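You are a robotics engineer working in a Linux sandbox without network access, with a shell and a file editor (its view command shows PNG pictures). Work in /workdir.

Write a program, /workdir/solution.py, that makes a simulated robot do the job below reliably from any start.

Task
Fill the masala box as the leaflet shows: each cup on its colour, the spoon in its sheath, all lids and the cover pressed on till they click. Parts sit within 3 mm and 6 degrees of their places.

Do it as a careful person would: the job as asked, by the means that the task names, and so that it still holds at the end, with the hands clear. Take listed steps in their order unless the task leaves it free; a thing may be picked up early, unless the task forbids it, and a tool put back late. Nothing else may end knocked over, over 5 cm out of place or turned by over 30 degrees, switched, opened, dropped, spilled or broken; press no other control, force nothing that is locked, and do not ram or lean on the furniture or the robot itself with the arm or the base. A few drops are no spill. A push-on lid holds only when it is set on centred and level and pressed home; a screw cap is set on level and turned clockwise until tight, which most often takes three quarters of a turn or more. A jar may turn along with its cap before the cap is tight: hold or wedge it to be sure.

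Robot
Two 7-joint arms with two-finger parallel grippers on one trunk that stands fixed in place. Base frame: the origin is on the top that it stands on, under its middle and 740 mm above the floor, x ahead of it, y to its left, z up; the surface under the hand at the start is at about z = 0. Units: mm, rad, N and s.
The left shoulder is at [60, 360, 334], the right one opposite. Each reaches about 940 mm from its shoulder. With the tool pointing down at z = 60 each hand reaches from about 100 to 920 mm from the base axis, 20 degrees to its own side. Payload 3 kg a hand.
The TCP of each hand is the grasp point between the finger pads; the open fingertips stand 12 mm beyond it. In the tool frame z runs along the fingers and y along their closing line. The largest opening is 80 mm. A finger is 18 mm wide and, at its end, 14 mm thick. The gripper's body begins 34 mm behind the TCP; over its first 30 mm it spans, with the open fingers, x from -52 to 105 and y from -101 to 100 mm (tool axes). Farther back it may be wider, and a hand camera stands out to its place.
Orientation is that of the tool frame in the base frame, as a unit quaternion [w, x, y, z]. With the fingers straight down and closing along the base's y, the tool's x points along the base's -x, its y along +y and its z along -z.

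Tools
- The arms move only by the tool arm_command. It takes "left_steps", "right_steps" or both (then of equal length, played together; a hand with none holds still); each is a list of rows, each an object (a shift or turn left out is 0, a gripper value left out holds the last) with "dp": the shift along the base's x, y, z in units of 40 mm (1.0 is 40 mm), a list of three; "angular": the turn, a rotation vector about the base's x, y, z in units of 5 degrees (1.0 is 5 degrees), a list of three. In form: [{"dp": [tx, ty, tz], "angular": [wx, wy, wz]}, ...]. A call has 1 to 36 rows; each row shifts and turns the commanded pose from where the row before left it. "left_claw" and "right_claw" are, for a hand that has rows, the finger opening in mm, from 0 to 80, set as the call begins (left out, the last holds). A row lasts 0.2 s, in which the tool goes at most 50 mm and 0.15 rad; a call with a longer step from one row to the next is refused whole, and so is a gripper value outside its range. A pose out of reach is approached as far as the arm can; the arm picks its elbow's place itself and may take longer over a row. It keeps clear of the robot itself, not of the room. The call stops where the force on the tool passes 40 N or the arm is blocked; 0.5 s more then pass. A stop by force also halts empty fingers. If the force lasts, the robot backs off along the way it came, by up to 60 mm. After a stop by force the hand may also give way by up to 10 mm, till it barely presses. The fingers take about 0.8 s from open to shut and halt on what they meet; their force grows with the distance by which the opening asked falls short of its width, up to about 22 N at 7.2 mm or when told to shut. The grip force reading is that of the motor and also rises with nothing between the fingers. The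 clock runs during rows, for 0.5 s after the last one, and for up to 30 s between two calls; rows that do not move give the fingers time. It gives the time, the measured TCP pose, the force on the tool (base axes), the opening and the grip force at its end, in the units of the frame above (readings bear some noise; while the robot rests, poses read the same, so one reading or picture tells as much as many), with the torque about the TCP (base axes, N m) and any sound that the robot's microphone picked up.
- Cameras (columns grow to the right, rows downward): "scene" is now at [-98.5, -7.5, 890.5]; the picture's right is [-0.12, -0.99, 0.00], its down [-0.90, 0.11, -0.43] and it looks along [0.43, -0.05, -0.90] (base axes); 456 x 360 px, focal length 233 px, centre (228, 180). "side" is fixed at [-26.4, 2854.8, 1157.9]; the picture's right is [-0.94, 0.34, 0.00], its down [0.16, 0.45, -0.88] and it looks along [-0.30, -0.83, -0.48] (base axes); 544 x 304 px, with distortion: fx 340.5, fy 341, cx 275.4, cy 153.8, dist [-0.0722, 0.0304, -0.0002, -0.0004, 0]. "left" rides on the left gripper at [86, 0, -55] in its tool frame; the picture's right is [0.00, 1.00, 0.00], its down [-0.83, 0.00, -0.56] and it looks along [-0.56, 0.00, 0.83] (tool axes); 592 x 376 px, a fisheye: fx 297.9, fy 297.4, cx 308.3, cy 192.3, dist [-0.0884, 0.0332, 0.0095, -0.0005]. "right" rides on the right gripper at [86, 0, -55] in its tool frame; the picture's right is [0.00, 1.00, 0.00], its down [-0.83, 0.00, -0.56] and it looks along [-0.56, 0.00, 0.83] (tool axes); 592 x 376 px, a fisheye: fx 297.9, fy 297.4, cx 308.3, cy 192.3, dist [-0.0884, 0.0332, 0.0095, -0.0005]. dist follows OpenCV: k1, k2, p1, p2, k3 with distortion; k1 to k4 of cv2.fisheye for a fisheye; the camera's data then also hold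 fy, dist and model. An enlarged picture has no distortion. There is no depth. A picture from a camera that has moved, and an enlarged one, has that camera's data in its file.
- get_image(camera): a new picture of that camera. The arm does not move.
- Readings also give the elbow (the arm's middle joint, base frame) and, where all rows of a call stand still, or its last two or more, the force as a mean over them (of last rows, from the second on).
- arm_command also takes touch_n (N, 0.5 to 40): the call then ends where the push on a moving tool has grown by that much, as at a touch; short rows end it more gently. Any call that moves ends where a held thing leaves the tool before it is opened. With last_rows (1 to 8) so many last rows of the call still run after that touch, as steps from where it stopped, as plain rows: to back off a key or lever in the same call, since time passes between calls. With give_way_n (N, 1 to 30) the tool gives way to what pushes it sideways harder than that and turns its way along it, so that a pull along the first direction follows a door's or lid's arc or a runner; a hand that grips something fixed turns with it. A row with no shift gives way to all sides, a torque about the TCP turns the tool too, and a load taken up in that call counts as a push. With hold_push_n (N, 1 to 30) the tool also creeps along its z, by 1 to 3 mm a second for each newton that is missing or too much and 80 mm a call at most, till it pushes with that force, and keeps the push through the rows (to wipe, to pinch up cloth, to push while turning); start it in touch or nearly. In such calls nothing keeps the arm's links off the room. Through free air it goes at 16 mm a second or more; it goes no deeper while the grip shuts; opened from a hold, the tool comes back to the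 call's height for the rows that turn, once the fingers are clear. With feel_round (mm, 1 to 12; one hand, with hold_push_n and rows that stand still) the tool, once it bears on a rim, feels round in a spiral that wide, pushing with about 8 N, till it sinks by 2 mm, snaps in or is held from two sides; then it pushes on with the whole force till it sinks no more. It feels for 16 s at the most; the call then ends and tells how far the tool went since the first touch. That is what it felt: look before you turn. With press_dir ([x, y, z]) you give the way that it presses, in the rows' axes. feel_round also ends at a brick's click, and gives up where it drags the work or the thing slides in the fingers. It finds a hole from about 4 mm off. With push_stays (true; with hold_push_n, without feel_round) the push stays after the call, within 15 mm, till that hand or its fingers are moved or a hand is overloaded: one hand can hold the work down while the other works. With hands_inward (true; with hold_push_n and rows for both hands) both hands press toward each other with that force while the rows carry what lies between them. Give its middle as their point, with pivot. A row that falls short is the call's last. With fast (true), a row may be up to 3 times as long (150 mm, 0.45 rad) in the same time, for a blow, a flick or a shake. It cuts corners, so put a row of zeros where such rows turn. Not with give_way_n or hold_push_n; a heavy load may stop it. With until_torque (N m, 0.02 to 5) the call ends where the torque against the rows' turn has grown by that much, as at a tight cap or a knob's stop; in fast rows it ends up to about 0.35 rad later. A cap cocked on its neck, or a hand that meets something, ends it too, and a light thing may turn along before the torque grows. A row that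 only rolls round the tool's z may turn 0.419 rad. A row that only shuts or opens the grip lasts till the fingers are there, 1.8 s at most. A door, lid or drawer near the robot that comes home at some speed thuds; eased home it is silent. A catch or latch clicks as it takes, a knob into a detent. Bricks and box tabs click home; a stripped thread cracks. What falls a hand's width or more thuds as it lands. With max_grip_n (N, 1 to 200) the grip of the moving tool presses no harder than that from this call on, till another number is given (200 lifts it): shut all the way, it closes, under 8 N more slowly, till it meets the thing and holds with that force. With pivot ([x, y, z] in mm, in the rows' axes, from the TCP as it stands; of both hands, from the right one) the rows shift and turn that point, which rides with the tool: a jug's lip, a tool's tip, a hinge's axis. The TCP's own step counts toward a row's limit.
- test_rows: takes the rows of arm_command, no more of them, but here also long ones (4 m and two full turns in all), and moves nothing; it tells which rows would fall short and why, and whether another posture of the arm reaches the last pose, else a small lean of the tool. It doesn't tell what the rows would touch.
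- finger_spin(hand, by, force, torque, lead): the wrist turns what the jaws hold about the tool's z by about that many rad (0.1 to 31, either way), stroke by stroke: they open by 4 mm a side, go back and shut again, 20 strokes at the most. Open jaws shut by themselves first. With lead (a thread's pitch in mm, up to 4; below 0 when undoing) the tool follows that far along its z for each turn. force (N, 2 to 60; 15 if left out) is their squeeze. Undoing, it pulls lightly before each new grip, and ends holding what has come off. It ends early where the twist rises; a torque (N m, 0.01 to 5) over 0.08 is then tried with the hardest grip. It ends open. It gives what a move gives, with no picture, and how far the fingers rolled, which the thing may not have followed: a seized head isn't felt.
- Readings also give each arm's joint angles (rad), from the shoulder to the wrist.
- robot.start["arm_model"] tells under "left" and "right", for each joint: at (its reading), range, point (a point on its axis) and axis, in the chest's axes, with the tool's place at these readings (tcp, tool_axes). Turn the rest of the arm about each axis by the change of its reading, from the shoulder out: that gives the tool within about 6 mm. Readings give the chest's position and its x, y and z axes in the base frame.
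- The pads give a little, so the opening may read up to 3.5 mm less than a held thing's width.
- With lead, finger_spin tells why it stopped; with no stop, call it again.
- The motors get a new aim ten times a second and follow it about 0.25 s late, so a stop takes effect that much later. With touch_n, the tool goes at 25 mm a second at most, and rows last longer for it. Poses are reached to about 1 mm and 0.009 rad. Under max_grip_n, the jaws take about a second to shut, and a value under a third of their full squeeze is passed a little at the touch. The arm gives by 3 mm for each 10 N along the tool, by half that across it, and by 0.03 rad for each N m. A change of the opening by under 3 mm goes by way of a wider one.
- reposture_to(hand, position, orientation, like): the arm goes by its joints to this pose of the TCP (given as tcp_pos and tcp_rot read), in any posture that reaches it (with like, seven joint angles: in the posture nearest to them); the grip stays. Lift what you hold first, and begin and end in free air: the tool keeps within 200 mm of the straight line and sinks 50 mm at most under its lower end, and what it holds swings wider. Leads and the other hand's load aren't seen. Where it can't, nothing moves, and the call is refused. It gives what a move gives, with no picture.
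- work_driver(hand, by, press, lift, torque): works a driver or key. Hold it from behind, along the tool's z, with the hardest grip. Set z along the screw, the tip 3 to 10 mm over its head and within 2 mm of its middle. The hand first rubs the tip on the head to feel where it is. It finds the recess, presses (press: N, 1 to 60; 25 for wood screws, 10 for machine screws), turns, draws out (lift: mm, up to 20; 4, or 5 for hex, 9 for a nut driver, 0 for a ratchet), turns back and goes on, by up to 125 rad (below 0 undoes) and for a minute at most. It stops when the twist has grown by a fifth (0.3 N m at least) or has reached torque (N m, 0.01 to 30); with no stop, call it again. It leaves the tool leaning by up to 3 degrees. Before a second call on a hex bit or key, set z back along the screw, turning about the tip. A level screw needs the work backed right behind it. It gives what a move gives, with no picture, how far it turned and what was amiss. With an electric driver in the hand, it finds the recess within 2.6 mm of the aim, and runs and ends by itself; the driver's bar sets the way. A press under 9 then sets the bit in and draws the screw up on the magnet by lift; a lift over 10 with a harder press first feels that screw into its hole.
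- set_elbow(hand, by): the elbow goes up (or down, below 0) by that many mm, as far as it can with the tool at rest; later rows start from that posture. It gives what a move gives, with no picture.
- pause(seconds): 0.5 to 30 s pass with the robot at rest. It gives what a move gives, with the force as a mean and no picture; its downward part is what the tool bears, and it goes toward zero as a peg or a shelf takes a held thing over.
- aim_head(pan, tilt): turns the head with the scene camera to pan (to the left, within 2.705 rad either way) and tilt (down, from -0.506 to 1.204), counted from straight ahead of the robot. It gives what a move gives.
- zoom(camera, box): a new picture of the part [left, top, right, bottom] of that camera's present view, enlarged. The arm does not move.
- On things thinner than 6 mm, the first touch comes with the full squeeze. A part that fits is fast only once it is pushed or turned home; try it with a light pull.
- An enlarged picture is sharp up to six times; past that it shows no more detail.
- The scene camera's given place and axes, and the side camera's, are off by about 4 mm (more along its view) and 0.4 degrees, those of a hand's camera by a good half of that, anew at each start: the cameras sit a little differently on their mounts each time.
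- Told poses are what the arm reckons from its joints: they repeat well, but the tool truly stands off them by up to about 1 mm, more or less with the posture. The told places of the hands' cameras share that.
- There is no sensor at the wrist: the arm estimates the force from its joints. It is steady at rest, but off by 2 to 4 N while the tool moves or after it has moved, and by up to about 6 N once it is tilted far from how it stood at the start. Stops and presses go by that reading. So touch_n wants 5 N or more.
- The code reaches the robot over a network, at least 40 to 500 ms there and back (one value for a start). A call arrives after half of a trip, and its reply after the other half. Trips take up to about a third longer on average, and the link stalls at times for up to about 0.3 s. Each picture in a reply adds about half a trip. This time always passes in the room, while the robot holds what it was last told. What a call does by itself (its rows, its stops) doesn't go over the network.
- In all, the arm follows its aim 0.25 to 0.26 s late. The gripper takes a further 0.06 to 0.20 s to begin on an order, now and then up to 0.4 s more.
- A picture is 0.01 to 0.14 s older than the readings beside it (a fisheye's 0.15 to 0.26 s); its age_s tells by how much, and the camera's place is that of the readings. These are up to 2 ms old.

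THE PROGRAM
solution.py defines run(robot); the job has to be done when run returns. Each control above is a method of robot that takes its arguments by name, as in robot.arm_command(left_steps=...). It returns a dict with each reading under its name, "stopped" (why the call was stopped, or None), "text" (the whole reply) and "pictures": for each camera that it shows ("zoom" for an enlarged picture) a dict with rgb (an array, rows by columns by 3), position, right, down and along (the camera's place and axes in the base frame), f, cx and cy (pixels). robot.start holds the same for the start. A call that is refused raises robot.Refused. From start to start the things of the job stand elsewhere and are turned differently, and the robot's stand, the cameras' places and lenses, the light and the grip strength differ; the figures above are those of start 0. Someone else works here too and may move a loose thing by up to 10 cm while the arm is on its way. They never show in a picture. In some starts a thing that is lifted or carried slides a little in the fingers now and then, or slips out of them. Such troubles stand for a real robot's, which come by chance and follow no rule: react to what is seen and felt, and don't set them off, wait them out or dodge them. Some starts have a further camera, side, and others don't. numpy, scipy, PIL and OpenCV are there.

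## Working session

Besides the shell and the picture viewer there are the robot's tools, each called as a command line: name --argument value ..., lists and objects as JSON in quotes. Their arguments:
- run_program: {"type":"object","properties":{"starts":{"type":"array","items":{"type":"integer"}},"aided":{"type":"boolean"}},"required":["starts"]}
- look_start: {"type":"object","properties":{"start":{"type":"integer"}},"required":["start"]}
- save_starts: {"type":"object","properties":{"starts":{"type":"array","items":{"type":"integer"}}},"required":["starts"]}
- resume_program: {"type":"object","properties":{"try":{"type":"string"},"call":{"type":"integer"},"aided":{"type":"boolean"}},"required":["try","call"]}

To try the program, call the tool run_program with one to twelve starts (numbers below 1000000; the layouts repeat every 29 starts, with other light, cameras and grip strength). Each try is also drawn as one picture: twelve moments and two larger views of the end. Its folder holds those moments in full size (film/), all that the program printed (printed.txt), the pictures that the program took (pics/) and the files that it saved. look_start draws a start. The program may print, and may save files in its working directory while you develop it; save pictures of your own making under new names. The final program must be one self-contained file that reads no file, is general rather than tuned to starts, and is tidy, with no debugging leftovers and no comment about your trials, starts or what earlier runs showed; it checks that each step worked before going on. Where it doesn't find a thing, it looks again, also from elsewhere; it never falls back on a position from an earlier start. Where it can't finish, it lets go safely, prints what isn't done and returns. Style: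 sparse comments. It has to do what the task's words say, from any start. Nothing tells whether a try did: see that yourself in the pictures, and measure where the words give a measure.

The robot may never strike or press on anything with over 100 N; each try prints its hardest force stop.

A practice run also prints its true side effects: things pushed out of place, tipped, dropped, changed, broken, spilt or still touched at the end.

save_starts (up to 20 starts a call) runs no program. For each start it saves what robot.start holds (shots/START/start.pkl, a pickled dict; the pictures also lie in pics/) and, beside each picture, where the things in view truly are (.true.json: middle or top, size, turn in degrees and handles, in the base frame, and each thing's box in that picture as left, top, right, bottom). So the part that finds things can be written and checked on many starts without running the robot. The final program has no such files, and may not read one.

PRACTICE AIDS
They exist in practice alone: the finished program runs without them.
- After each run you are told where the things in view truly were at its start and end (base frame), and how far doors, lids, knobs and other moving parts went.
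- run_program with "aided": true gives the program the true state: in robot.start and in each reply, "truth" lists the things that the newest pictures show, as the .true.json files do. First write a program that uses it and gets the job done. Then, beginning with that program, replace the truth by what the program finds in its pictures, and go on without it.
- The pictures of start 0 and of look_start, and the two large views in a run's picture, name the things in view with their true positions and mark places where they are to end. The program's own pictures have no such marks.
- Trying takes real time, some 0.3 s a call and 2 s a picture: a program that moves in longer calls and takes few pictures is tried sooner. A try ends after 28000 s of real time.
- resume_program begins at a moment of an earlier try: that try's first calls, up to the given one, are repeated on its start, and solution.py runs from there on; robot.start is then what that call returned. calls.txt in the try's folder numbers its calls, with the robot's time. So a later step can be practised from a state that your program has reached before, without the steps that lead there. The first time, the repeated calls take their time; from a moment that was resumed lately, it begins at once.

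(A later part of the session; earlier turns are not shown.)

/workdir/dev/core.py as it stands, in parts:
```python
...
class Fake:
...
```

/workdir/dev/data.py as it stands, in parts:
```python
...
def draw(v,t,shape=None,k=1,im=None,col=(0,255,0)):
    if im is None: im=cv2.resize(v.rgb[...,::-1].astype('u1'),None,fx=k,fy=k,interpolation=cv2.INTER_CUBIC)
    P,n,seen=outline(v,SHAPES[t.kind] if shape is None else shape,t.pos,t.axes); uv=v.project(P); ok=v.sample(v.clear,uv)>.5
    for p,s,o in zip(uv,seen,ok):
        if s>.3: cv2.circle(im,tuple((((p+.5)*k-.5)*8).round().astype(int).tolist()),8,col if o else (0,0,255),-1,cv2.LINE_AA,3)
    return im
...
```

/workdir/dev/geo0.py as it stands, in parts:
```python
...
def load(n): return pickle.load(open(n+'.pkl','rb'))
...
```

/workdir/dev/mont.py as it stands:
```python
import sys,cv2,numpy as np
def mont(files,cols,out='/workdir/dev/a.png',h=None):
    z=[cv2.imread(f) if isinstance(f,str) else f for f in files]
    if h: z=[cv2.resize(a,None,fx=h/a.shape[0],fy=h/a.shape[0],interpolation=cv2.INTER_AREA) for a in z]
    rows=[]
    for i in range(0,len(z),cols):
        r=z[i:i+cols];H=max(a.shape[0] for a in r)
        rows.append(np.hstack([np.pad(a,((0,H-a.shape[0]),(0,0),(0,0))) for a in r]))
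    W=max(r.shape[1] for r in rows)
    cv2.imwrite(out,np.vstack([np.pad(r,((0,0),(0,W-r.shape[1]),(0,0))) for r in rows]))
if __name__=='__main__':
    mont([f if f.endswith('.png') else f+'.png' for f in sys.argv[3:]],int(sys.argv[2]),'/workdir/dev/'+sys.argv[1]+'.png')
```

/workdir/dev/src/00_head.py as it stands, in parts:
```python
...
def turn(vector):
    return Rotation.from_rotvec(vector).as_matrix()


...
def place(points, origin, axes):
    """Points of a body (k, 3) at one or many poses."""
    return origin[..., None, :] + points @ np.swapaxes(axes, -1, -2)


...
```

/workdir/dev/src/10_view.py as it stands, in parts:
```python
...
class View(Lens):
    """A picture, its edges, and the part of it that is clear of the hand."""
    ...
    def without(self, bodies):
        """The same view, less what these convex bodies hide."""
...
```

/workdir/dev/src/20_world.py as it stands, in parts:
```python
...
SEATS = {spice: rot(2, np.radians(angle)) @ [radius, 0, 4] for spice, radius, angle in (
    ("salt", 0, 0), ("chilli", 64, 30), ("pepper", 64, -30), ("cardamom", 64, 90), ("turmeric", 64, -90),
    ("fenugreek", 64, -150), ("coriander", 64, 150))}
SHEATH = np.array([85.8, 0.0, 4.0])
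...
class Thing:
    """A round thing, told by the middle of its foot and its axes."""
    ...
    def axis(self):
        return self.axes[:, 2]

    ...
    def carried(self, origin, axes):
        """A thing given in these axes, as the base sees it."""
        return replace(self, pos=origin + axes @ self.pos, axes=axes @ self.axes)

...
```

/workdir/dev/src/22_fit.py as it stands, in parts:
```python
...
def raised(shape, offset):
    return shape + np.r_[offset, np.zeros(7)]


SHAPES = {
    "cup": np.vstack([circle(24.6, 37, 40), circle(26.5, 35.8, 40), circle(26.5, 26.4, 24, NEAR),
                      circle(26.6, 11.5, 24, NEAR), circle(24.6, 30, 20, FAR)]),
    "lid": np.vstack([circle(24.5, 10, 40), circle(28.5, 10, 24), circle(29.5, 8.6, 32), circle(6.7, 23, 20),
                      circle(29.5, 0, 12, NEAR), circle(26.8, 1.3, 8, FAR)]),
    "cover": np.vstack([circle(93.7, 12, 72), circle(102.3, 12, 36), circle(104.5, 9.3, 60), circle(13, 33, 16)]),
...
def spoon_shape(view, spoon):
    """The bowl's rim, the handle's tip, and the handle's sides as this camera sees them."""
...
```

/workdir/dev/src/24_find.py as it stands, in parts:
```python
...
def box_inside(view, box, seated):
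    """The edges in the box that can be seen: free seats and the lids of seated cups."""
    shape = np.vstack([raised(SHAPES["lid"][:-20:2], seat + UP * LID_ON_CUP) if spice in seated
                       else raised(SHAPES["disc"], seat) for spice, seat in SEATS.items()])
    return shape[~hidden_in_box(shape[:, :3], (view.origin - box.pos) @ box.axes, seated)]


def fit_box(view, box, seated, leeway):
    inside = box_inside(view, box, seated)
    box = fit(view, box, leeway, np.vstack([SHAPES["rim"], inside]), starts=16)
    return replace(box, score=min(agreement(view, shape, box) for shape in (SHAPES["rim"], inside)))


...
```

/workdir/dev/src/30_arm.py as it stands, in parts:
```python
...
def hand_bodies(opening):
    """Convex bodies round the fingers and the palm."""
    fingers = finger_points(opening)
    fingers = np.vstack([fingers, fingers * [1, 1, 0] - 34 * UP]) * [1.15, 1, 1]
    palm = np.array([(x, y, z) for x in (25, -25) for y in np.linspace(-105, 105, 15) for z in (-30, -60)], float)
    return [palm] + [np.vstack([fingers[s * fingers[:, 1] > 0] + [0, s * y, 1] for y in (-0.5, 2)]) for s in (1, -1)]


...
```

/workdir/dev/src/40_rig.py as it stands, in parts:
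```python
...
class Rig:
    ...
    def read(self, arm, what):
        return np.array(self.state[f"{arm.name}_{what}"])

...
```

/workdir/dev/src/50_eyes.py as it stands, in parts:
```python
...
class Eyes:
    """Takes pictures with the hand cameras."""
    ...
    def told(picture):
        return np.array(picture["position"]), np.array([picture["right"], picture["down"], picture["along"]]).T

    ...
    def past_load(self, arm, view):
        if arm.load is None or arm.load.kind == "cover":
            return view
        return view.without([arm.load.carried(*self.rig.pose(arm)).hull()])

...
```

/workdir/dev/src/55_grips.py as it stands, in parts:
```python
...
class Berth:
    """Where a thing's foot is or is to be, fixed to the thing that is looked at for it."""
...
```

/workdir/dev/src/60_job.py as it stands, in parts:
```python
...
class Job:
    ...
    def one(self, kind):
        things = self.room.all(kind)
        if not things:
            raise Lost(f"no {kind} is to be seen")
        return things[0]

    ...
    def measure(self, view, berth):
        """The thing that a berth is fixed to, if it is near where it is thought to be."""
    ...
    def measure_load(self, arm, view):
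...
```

run_program --starts '[2]' --aided true

```text
start 2: the program ran to its end; ended at 738 s after 427 calls; force stops 0; side effects: none; picture: runs/013_start2/film.png
truly, at the start (base frame, mm): masala box middle [363.0, -271.0, 33.0], turned -91.0 degrees; salt cup middle [172.0, 83.0, 19.0], turned 131.0 degrees; turmeric cup middle [345.0, -81.0, 31.0], turned 165.0 degrees; pepper cup middle [355.0, 249.0, 19.0], turned 70.0 degrees; chilli cup middle [230.0, 248.0, 19.0], turned 70.0 degrees; cardamom cup middle [509.0, 76.0, 31.0], turned 138.0 degrees; coriander cup middle [465.0, 219.0, 25.0], turned 173.0 degrees; fenugreek cup middle [324.0, 101.0, 31.0], turned -180.0 degrees; cup lid middle [180.0, -42.0, 12.0], turned 65.0 degrees; cup lid middle [198.0, -173.0, 12.0], turned 163.0 degrees; cup lid middle [252.0, 155.0, 24.0], turned -90.0 degrees; cup lid middle [454.0, -20.0, 24.0], turned 8.0 degrees; cup lid middle [264.0, -499.0, 24.0], turned 99.0 degrees; cup lid middle [205.0, -291.0, 12.0], turned 158.0 degrees; cup lid middle [205.0, -637.0, 21.0], turned -26.0 degrees; window cover middle [482.0, -617.0, 29.0], turned 177.0 degrees
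truly, at the end (base frame, mm): masala box middle [363.0, -271.0, 33.0], turned -91.0 degrees; salt cup middle [363.0, -271.0, 23.0], turned -171.0 degrees; turmeric cup middle [361.0, -335.0, 23.0], turned 143.0 degrees; pepper cup middle [418.0, -305.0, 23.0], turned -131.0 degrees; chilli cup middle [419.0, -240.0, 23.0], turned 89.0 degrees; cardamom cup middle [365.0, -208.0, 23.0], turned -144.0 degrees; coriander cup middle [465.0, 219.0, 25.0], turned 173.0 degrees; fenugreek cup middle [307.0, -302.0, 23.0], turned 159.0 degrees; spice spoon middle [448.0, -273.0, 33.0], turned -90.0 degrees; cup lid middle [365.0, -208.0, 46.0], turned -157.0 degrees; cup lid middle [418.0, -305.0, 46.0], turned -38.0 degrees; cup lid middle [419.0, -240.0, 46.0], turned -91.0 degrees; cup lid middle [363.0, -271.0, 46.0], turned 26.0 degrees; cup lid middle [307.0, -302.0, 46.0], turned 158.0 degrees; cup lid middle [205.0, -291.0, 12.0], turned 158.0 degrees; cup lid middle [361.0, -335.0, 46.0], turned 94.0 degrees
re -> <lid [ 204.1 -290.8    0.8] t0.0 s0.74>  err [-0.9  0.2  0.8] tilt 0
[315]     ! arm_command stopped in row 4 (left hand): the force on the tool changed by as much as was asked; the commanded pose now li []
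[315]     lower -> 24.5 way [ 204.1 -290.8   28.2] lean 30 yaw -20 off [-0.5 -0.5 24.5] F [ 0.9 -0.8  1. ]
[316]     grip -> 29.4 
coriander cup capped and seated: the lid was missed
[317] clear_hands ()
[318] survey ()
[349] survey -> None 
        <box [ 362.2 -270.9   -1.4] t0.0 y-1.3 s0.81>
        <cover [ 479.4 -616.5   12. ] t6.6 s0.82>
        <cup coriander [463.4 214.2   1.3] t19.4 s0.78>
        <lid [ 203.9 -291.6    0. ] t0.8 s0.87>
        <holder [250.6 -52.9  12. ] t0.0 s0.69> -890.0 740.0 [ 540. -465.  -25.]
[349] fill (coriander)
[349]   choose -> (left, <lid [-13.7   0.   23.7] t150.0 s0.00>, <lid [ 203.9 -291.6    0. ] t0.8 s0.87>) pitch 30
[349]   pick (left, <lid [-13.7   0.   23.7] t150.0 s0.00>, <lid [ 203.9 -291.6    0. ] t0.8 s0.87>)
[353]     measure -> <lid [ 204.3 -290.8    0.8] t0.0 s0.75>  err [-0.7  0.2  0.8] tilt 0
[355]     ! arm_command stopped in row 3 (left hand): the force on the tool changed by as much as was asked; the commanded pose now li []
[355]     lower -> 25.0 way [ 204.3 -290.8   28.2] lean 30 yaw -20 off [ 1.  -0.2 25. ] F [ 2.  -1.   1.4]
[356]     grip -> 29.4 
coriander cup capped and seated: the lid was missed
[357] clear_hands ()
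[358] survey ()
[389] survey -> None 
        <box [ 362.6 -272.9   -2. ] t0.0 y-1.2 s0.84>
        <cover [ 478.6 -615.9   12.4] t5.1 s0.82>
        <cup coriander [467.7 216.9   0. ] t10.7 s0.79>
        <lid [ 203.5 -291.4    0. ] t1.2 s0.85>
        <holder [250.6 -52.9  12. ] t0.0 s0.69> -890.0 740.0 [ 540. -465.  -25.]
[389] fill (coriander)
[389]   choose -> (left, <lid [-13.7   0.   23.7] t150.0 s0.00>, <lid [ 203.5 -291.4    0. ] t1.2 s0.85>) pitch 30
[389]   pick (left, <lid [-13.7   0.   23.7] t150.0 s0.00>, <lid [ 203.5 -291.4    0. ] t1.2 s0.85>)
[393]     measure -> <lid [ 204.5 -290.9    1. ] t0.0 s0.78>  err [-0.5  0.1  1. ] tilt 0
[395]     ! arm_command stopped in row 4 (left hand): the force on the tool changed by as much as was asked; the commanded pose now li []
[395]     lower -> 24.5 way [ 204.5 -290.9   28.4] lean 30 yaw -20 off [-0.  -0.3 24.5] F [ 0.8 -0.3  1.9]
[396]     grip -> 29.4 
coriander cup capped and seated: the lid was missed
[397] clear_hands ()
Not done: coriander cup capped and seated; cover pressed on
wall 1070 cpu 90 calls 399
```

```bash
cd /workdir; cut -c1-210 runs/013_start2/printed.txt | head -150
```

```text
[  0] survey ()
[ 35] survey -> None 
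        <box [ 363.2 -269.6    1.7] t0.0 y-1.4 s0.82>
        <cover [ 477.1 -616.4   14.1] t5.6 s0.81>
        <cup fenugreek [329.3 102.7   7.4] t6.3 s0.87>
        <cup turmeric [350.2 -73.2   2.9] t5.7 s0.88>
        <cup chilli [231.5 248.3   0. ] t8.3 s0.79>
        <cup coriander [463.2 216.6   5.6] t19.7 s0.80>
        <cup cardamom [504.5  75.    8.9] t6.0 s0.75>
        <cup pepper [351.2 248.7   0. ] t4.1 s0.73>
        <cup salt [175.1  89.    1.6] t7.2 s0.60>
        <lid [ 264.1 -498.1    9.9] t0.1 s0.87>
        <lid [ 203.1 -289.4    0. ] t0.8 s0.89>
        <lid [ 196.3 -171.3   -0. ] t0.7 s0.84>
        <lid [178.1 -39.2   0. ] t0.3 s0.86>
        <lid [ 206.4 -636.4   10.1] t18.8 s0.82>
        <lid [451.1 -19.8  11.8] t1.8 s0.83>
        <lid [248.9 151.3   9.9] t1.8 s0.84>
        <holder [250.6 -52.9  12. ] t0.0 s0.69>
        <spoon [250.6 -52.9  12. ] t0.0 y0.0 s0.69> -890.0 745.0 [ 540. -465.  -25.]
[ 46] calibrate -> None left [-1.8 -0.8  4. ] [-0.1 -2.   0.2]
[ 57] calibrate -> None right [-0.8 -1.1  1.4] [2.4 1.3 0.2]
[ 57] choose -> (left, <spoon [ 4.3  0.  53.1] t170.0 y180.0 s0.00>, <spoon [250.6 -52.9  12. ] t0.0 y0.0 s0.69>) pitch -10
[ 57] pick (left, <spoon [ 4.3  0.  53.1] t170.0 y180.0 s0.00>, <spoon [250.6 -52.9  12. ] t0.0 y0.0 s0.69>)
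[ 58]   grip -> 28.3 
[ 62]   measure -> <spoon [252.3 -53.7  11.7] t0.5 y-0.4 s0.44>  err [ 0.1  1.1 -0.3] tilt 0 yaw 0.0
[ 64]   lower -> -0.2 way [247.  -54.1  64.7] lean 10 yaw -1 off [-0.5 -0.3 -0.2] F [-1.1 -0.9  1.6]
[ 65]   grip -> 16.1 
[ 66] set_in (left, B<box [ 362.5 -271.1    0. ] t0.0 y-1.2 s0.82>)
[ 69]   measure_load -> None [ 3.2 -0.2 53.5] ax [-10.8  -0. ] s0.55 err [ 1.4 -0.2 -0.6] tilt 1 yaw 0.0
[ 69]   measure -> <box [ 363.1 -270.    -0.1] t0.0 y-1.4 s0.69>  err [ 0.1  1.  -0.1] tilt 0 yaw -1.0
[ 71]   lower -> -0.4 way [ 441.9 -271.8   57.1] lean 11 yaw -1 off [-0.1 -0.9 -0.4] F [-1.   0.2  4.1]
[ 72]   grip -> 25.9 
[ 73] fill (salt)
[ 73]   choose -> (left, <lid [-6.8  0.  25.5] t165.0 s0.00>, <lid [451.1 -19.8  11.8] t1.8 s0.83>) pitch 15
[ 73]   pick (left, <lid [-6.8  0.  25.5] t165.0 s0.00>, <lid [451.1 -19.8  11.8] t1.8 s0.83>)
[ 74]     grip -> 30.1 
[ 77]     measure -> <lid [453.3 -20.2  12.3] t0.0 s0.80>  err [-0.7 -0.2  0.3] tilt 0
[ 79]     lower -> -0.1 way [453.3 -20.2  38.7] lean 15 yaw 20 off [ 0.1  0.1 -0.1] F [-1.1 -0.7  1. ]
[ 80]     grip -> 12.6 
[ 81]   press_on (left, B<cup salt [175.1  89.    1.6] t7.2 s0.60>, 12)
[ 85]     measure_load -> None [-7.1  0.2 25.5] ax [14.9  0.1] s0.74 err [0.  0.7 0. ] tilt 7
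[ 85]     measure -> <cup salt [172.   84.1  -0.8] t0.0 s0.73>  err [ 0.   1.1 -1.3] tilt 0
[ 87]     ! arm_command stopped in row 11 (left hand): the force on the tool changed by as much as was asked; the commanded pose now l ['heard: snap']
[ 87]     lower -> 0.9 way [171.8  84.   55.7] lean 15 yaw -20 off [ 0.1 -1.1  0.9] F [ 0.6 -1.6  0.6]
[ 88]   set_in (left, B<box [ 363.1 -270.    -0.1] t0.0 y-1.4 s0.82>)
[ 92]     measure_load -> None [-14.7  -0.6  54.5] ax [14.7 -0. ] s0.69 err [-0.5 -0.3  0.2] tilt 0
[ 92]     measure -> <box [ 362.7 -271.     0.3] t0.0 y-1.5 s0.76>  err [-0.3 -0.   0.3] tilt 0 yaw -1.0
[ 94]     lower -> 0.4 way [ 362.2 -270.7   60.7] lean 15 yaw 39 off [ 0.1 -0.1  0.4] F [-0.6  0.3  2.1]
[ 95]     grip -> 22.8 
[ 96] fill (chilli)
[ 96]   choose -> (right, <lid [-6.8  0.  25.5] t165.0 s0.00>, <lid [248.9 151.3   9.9] t1.8 s0.84>) pitch 15
[ 96]   pick (right, <lid [-6.8  0.  25.5] t165.0 s0.00>, <lid [248.9 151.3   9.9] t1.8 s0.84>)
[ 97]     grip -> 30.1 
[101]     measure -> <lid [251.1 154.6  12.1] t0.0 s0.76>  err [-0.9 -0.4  0.1] tilt 0
[103]     lower -> -0.2 way [251.1 154.6  38.5] lean 15 yaw 20 off [-0.4 -0.  -0.2] F [ 1.1 -0.2  3.2]
[104]     grip -> 12.6 
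[105]   press_on (right, B<cup chilli [231.5 248.3   0. ] t8.3 s0.79>, 12)
[108]     measure_load -> None [-7.2 -0.7 24.6] ax [14.6 -0. ] s0.76 err [-0.5 -0.8  0.3] tilt 8
[108]     measure -> <cup chilli [229.3 247.8  -0.6] t0.0 s0.83>  err [-0.7 -0.2 -1.1] tilt 0
[110]     ! arm_command stopped in row 11 (right hand): the force on the tool changed by as much as was asked; the commanded pose now  ['heard: snap']
[110]     lower -> 0.9 way [228.6 248.6  55.1] lean 15 yaw 0 off [0.5 0.5 0.9] F [0.8 0.1 1.1]
[111]   set_in (right, B<box [ 362.7 -271.     0.3] t0.0 y-1.5 s0.82>)
[114]     measure_load -> None [-14.6   0.2  53.8] ax [14.2 -0.3] s0.73 err [-0.5 -0.1 -0.1] tilt 0
[114]     measure -> <box [ 362.5 -271.2    0.1] t0.0 y-1.1 s0.84>  err [-0.5 -0.2  0.1] tilt 0 yaw -1.0
[116]     ! arm_command stopped in row 22 (right hand): the force on the tool changed by as much as was asked; the commanded pose now  []
[116]     lower -> 0.2 way [ 417.7 -240.5   59.9] lean 14 yaw 19 off [0.1 0.2 0.2] F [-0.4 -0.1  1.1]
[117]     grip -> 23.4 
[118] fill (pepper)
[118]   choose -> (left, <lid [-6.8  0.  25.5] t165.0 s0.00>, <lid [ 196.3 -171.3   -0. ] t0.7 s0.84>) pitch 15
[118]   pick (left, <lid [-6.8  0.  25.5] t165.0 s0.00>, <lid [ 196.3 -171.3   -0. ] t0.7 s0.84>)
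[119]     grip -> 29.7 
[123]     measure -> <lid [ 197.5 -172.4   -0. ] t0.0 s0.74>  err [-0.5  0.6 -0. ] tilt 0
[125]     lower -> -0.3 way [ 197.5 -172.4   26.4] lean 15 yaw -20 off [ 0.5  0.1 -0.3] F [ 1.3 -0.8  0.4]
[126]     grip -> 12.2 
[127]   press_on (left, B<cup pepper [351.2 248.7   0. ] t4.1 s0.73>, 12)
[131]     measure_load -> None [-6.6  0.  24.8] ax [14.6 -0.2] s0.76 err [-0.7 -0.2 -0.7] tilt 4
[131]     measure -> <cup pepper [353.7 248.9  -1.4] t0.0 s0.71>  err [-1.3 -0.1 -1.9] tilt 0
[133]     ! arm_command stopped in row 11 (left hand): the force on the tool changed by as much as was asked; the commanded pose now l ['heard: snap']
[133]     lower -> 1.3 way [353.7 248.9  54.2] lean 15 yaw -20 off [ 0.3 -0.1  1.3] F [0.  0.3 0.4]
[134]   set_in (left, B<box [ 362.5 -271.2    0.1] t0.0 y-1.1 s0.82>)
[138]     measure_load -> None [-12.6  -0.9  53.9] ax [14.   0.2] s0.73 err [0.6 0.2 0.7] tilt 0
[138]     measure -> <box [ 363.6 -270.3    0.1] t0.0 y-1.3 s0.87>  err [0.6 0.7 0.1] tilt 0 yaw -1.0
[140]     lower -> 0.9 way [ 417.1 -303.5   59.4] lean 14 yaw 139 off [ 0.3 -0.7  0.9] F [-1.8 -0.2  2.6]
[141]     grip -> 23.4 
[142] fill (cardamom)
[142]   choose -> (left, <lid [ 0.   0.  24.5] t180.0 s0.00>, <lid [178.1 -39.2   0. ] t0.3 s0.86>) pitch 0
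[142]   pick (left, <lid [ 0.   0.  24.5] t180.0 s0.00>, <lid [178.1 -39.2   0. ] t0.3 s0.86>)
[143]     grip -> 30.4 
[146]     measure -> <lid [180.3 -41.    0. ] t0.0 s0.78>  err [0.3 1.  0. ] tilt 0
[148]     lower -> 0.1 way [180.3 -41.   24.5] lean 0 yaw 140 off [-0.2 -0.6  0.1] F [-1.3  0.   0.5]
[149]     grip -> 12.6 
[150]   press_on (left, B<cup cardamom [504.5  75.    8.9] t6.0 s0.75>, 12)
[153]     measure_load -> None [ 0.5 -0.1 23.6] ax [1.  0.1] s0.59 err [0.3 0.5 0.3] tilt 6
[153]     measure -> <cup cardamom [508.7  76.3  11.6] t0.0 s0.82>  err [-0.3  0.3 -0.9] tilt 0
[155]     ! arm_command stopped in row 11 (left hand): the force on the tool changed by as much as was asked; the commanded pose now l ['heard: snap']
[155]     lower -> 1.2 way [507.9  76.   65.3] lean 1 yaw -160 off [0.3 0.7 1.2] F [-0.8  0.6  1.5]
[156]   set_in (left, B<box [ 363.6 -270.3    0.1] t0.0 y-1.3 s0.82>)
[159]     measure_load -> None [ 0.2 -0.1 53.3] ax [0.5 0.3] s0.68 err [-0.6  0.8  1.3] tilt 0
[159]     measure -> <box [ 362.6 -270.4   -0.3] t0.0 y-1.7 s0.86>  err [-0.4  0.6 -0.3] tilt 0 yaw -1.0
[161]     ! arm_command stopped in row 21 (left hand): the force on the tool changed by as much as was asked; the commanded pose now l []
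[161]     lower -> 5.0 way [ 364.2 -207.1   57.1] lean 1 yaw -101 off [ 0.1 -0.2  5. ] F [-0.8  1.1  1.3]
[165]     measure_load -> None [-0.3  0.2 53.8] ax [0.8 0.3] s0.63 err [0.3 0.8 1.3] tilt 1
[165]     measure -> <box [ 362.6 -270.4   -0.4] t0.0 y-1.7 s0.88>  err [-0.4  0.6 -0.4] tilt 0 yaw -1.0
[167]     ! arm_command stopped in row 20 (left hand): the force on the tool changed by as much as was asked; the commanded pose now l []
[167]     lower -> 5.1 way [ 363.9 -206.9   57.4] lean 1 yaw -101 off [-0.3 -0.4  5.1] F [-0.9  0.3 -0.3]
[171]     measure_load -> None [-0.1  0.4 53.4] ax [0.5 0. ] s0.60 err [-0.3  0.6  1. ] tilt 0
[171]     measure -> <box [ 362.7 -270.6   -0.5] t0.0 y-1.6 s0.88>  err [-0.3  0.4 -0.5] tilt 0 yaw -1.0
[173]     ! arm_command stopped in row 22 (left hand): the force on the tool changed by as much as was asked; the commanded pose now l []
[173]     lower -> 1.6 way [ 364.2 -207.    56.9] lean 1 yaw -81 off [-0.2 -0.1  1.6] F [-1.2 -1.4  0.3]
[174]     grip -> 22.4 
[175] fill (turmeric)
[175]   choose -> (right, <lid [-13.7   0.   23.7] t150.0 s0.00>, <lid [ 206.4 -636.4   10.1] t18.8 s0.82>) pitch 30
[175]   pick (right, <lid [-13.7   0.   23.7] t150.0 s0.00>, <lid [ 206.4 -636.4   10.1] t18.8 s0.82>)
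[176]     grip -> 30.4 
[180]     measure -> <lid [ 208.2 -637.2   10.1] t19.0 s0.79>  err [-0.7 -0.1  0.4] tilt 20
[182]     lower -> -0.7 way [ 199.3 -637.    36. ] lean 32 yaw -71 off [ 0.5  0.  -0.6] F [1.2 0.1 0.8]
[183]     grip -> 12.2 
[184]   press_on (right, B<cup turmeric [350.2 -73.2   2.9] t5.7 s0.88>, 12)
[187]     measure_load -> None [-13.3   0.5  23.4] ax [28.7 -0.2] s0.78 err [-0.4 -0.1 -0.2] tilt 6
[187]     measure -> <cup turmeric [344.3 -80.9  11.3] t0.0 s0.72>  err [-0.7  0.1 -1.2] tilt 0
[189]     ! arm_command stopped in row 11 (right hand): the force on the tool changed by as much as was asked; the commanded pose now  ['heard: snap']
[189]     lower -> 1.2 way [344.8 -80.9  68.2] lean 30 yaw 60 off [0.1 1.  1.2] F [ 1.9 -1.   1.4]
[190]   set_in (right, B<box [ 362.7 -270.6   -0.5] t0.0 y-1.6 s0.82>)
[194]     measure_load -> None [-28.2   0.6  49.9] ax [28.7 -0.2] s0.77 err [-0.4 -0.2  0. ] tilt 0
[194]     measure -> <box [ 362.4 -271.6   -0.3] t0.0 y-1.4 s0.79>  err [-0.6 -0.6 -0.3] tilt 0 yaw -1.0
[196]     ! arm_command stopped in row 22 (right hand): the force on the tool changed by as much as was asked; the commanded pose now  []
[196]     lower -> 0.3 way [ 361.5 -335.4   60.9] lean 30 yaw 38 off [-0.2  0.5  0.3] F [0.3 0.3 2. ]
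[197]     grip -> 23.4 
[198] fill (fenugreek)
[198]   choose -> (right, <lid [-13.7   0.   23.7] t150.0 s0.00>, <lid [ 264.1 -498.1    9.9] t0.1 s0.87>) pitch 30
[198]   pick (right, <lid [-13.7   0.   23.7] t150.0 s0.00>, <lid [ 264.1 -498.1    9.9] t0.1 s0.87>)
[199]     grip -> 30.4 
[202]     measure -> <lid [ 263.2 -498.8   12. ] t0.0 s0.82>  err [-0.8  0.2 -0. ] tilt 0
[204]     lower -> -0.6 way [ 263.2 -498.8   39.3] lean 30 yaw -40 off [ 0.3 -0.3 -0.6] F [ 1.6 -1.1  0.9]
[205]     grip -> 12.6 
[206]   press_on (right, B<cup fenugreek [329.3 102.7   7.4] t6.3 s0.87>, 12)
[210]     measure_load -> None [-13.3   0.1  23.2] ax [28.7 -0.3] s0.81 err [-0.8 -0.6 -0.4] tilt 6
[210]     measure -> <cup fenugreek [323.5 100.8  10.7] t0.0 s0.72>  err [-0.5 -0.2 -1.8] tilt 0
[212]     ! arm_command stopped in row 11 (right hand): the force on the tool changed by as much as was asked; the commanded pose now  ['heard: snap']
[212]     lower -> 1.5 way [323.6 100.9  67.4] lean 30 yaw 40 off [ 0.2 -0.2  1.5] F [ 0.7 -1.3  1.5]
[213]   set_in (right, B<box [ 362.4 -271.6   -0.3] t0.0 y-1.4 s0.82>)
[216]     measure_load -> None [-28.1  -0.2  49.6] ax [28.6  0.1] s0.84 err [-1.2 -0.6 -0.4] tilt 0
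[216]     measure -> <box [ 362.2 -271.9   -0.9] t0.0 y-1.4 s0.84>  err [-0.8 -0.9 -0.9] tilt 0 yaw -1.0
[218]     ! arm_command stopped in row 22 (right hand): the force on the tool changed by as much as was asked; the commanded pose now  []
[218]     lower -> 1.1 way [ 306.4 -302.2   60. ] lean 30 yaw 19 off [ 0.5 -0.2  1.1] F [2.  0.7 0.8]
[219]     grip -> 22.8 
[220] fill (coriander)
[220]   choose -> (left, <lid [-13.7   0.   23.7] t150.0 s0.00>, <lid [ 203.1 -289.4    0. ] t0.8 s0.89>) pitch 30
[220]   pick (left, <lid [-13.7   0.   23.7] t150.0 s0.00>, <lid [ 203.1 -289.4    0. ] t0.8 s0.89>)
```

View /workdir/runs/013_start2/film.png

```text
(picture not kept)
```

```bash
cd /workdir; cat > dev/shots.py <<'E'
exec(open('/workdir/dev/data.py').read())
def shots(run):
    run=_g.glob(f'/workdir/runs/{run}*')[0] if not run.startswith('/') else run
    out={}
    with open(run+'/shots.pkl','rb') as f:
        while True:
            try: d=pickle.load(f)
            except EOFError: break
            out[d['n']]=d
    return out
def sview(d):
    p=dict(d['pic'],rgb=cv2.imdecode(d['pic']['rgb'],1)); tcp,axes=d['pose']; o,c=Eyes.told(p)
    if d['mount'] is not None: o,c=o+axes@d['mount'][:3],turn(axes@d['mount'][3:])@c
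    v=View(p,o,c).without(place(b,tcp,axes) for b in hand_bodies(d['opening'])); v.rgb*=d['balance']; return v
def sjob(d):
    job=Job(Fake(0)); job.room.things=[Thing(**t) for t in d['things']]; job.seated=d['seated']; job.rig.pose=lambda arm:d['pose']
    arm=[a for a in job.rig.arms if a.name==d['arm']][0]; arm.load=d['load'] and Thing(**d['load']); arm.opening=d['opening']; arm.mount=d['mount']
    return job,arm
def bgr(v): return np.ascontiguousarray(v.rgb[...,::-1].clip(0,255).astype('u1'))
E
cat > dev/t22.py <<'E'
exec(open('/workdir/dev/shots.py').read())
S=shots(sys.argv[1]); ims=[]
for n in map(int,sys.argv[2:]):
    d=S[n]; v=sview(d); job,arm=sjob(d); job.measure_load(arm,v); load=arm.load.carried(*d['pose']); box=job.one('box'); w=job.eyes.past_load(arm,v)
    off=SEATS[load.spice] if load.kind=='capped' else SHEATH
    b0=fit_box(w,replace(box,pos=box.pos*[1,1,0]),job.seated,[8,8,1,0,0,0.1]); b=job.measure(w,Berth(box,off))
    print(n,load.spice,'whole',Berth(b0,off).foot,'near',Berth(b,off).foot,b0.score,b.score,'load',arm.load.pos,np.degrees(arm.load.axis[:2]),arm.load.score)
    im=draw(w,b,np.vstack([SHAPES['rim'],box_inside(w,b,job.seated),raised(SHAPES['sheath'],SHEATH*[1,1,0])]),k=1.5); im=draw(v,load,spoon_shape(v,load) if load.kind=='spoon' else None,k=1.5,im=im,col=(255,255,0)); ims.append(im)
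mont(ims,2)
E
python dev/t22.py 013 159 138 69 216
```

```text
159 cardamom whole [ 364.56 -206.83    3.72] near [ 364.52 -206.48    3.72] 0.7545768930448966 0.8562183946349743 load [ 0.22 -0.09 53.35] [0.52 0.27] 0.6820951194121914
138 pepper whole [ 417.98 -303.5     4.09] near [ 418.26 -303.61    4.09] 0.7416478190175071 0.8659844873545381 load [-12.59  -0.89  53.88] [14.01  0.19] 0.7316529050880082
69 None whole [ 448.89 -272.12    3.92] near [ 448.89 -272.12    3.92] 0.694316097444925 0.694316097444925 load [ 3.16 -0.21 53.52] [-10.83  -0.02] 0.5535344962375066
216 fenugreek whole [ 306.13 -302.13    3.05] near [ 305.96 -302.51    3.05] 0.6560594356195351 0.8393129225619487 load [-28.09  -0.19  49.58] [28.65  0.06] 0.8364785403827925
```

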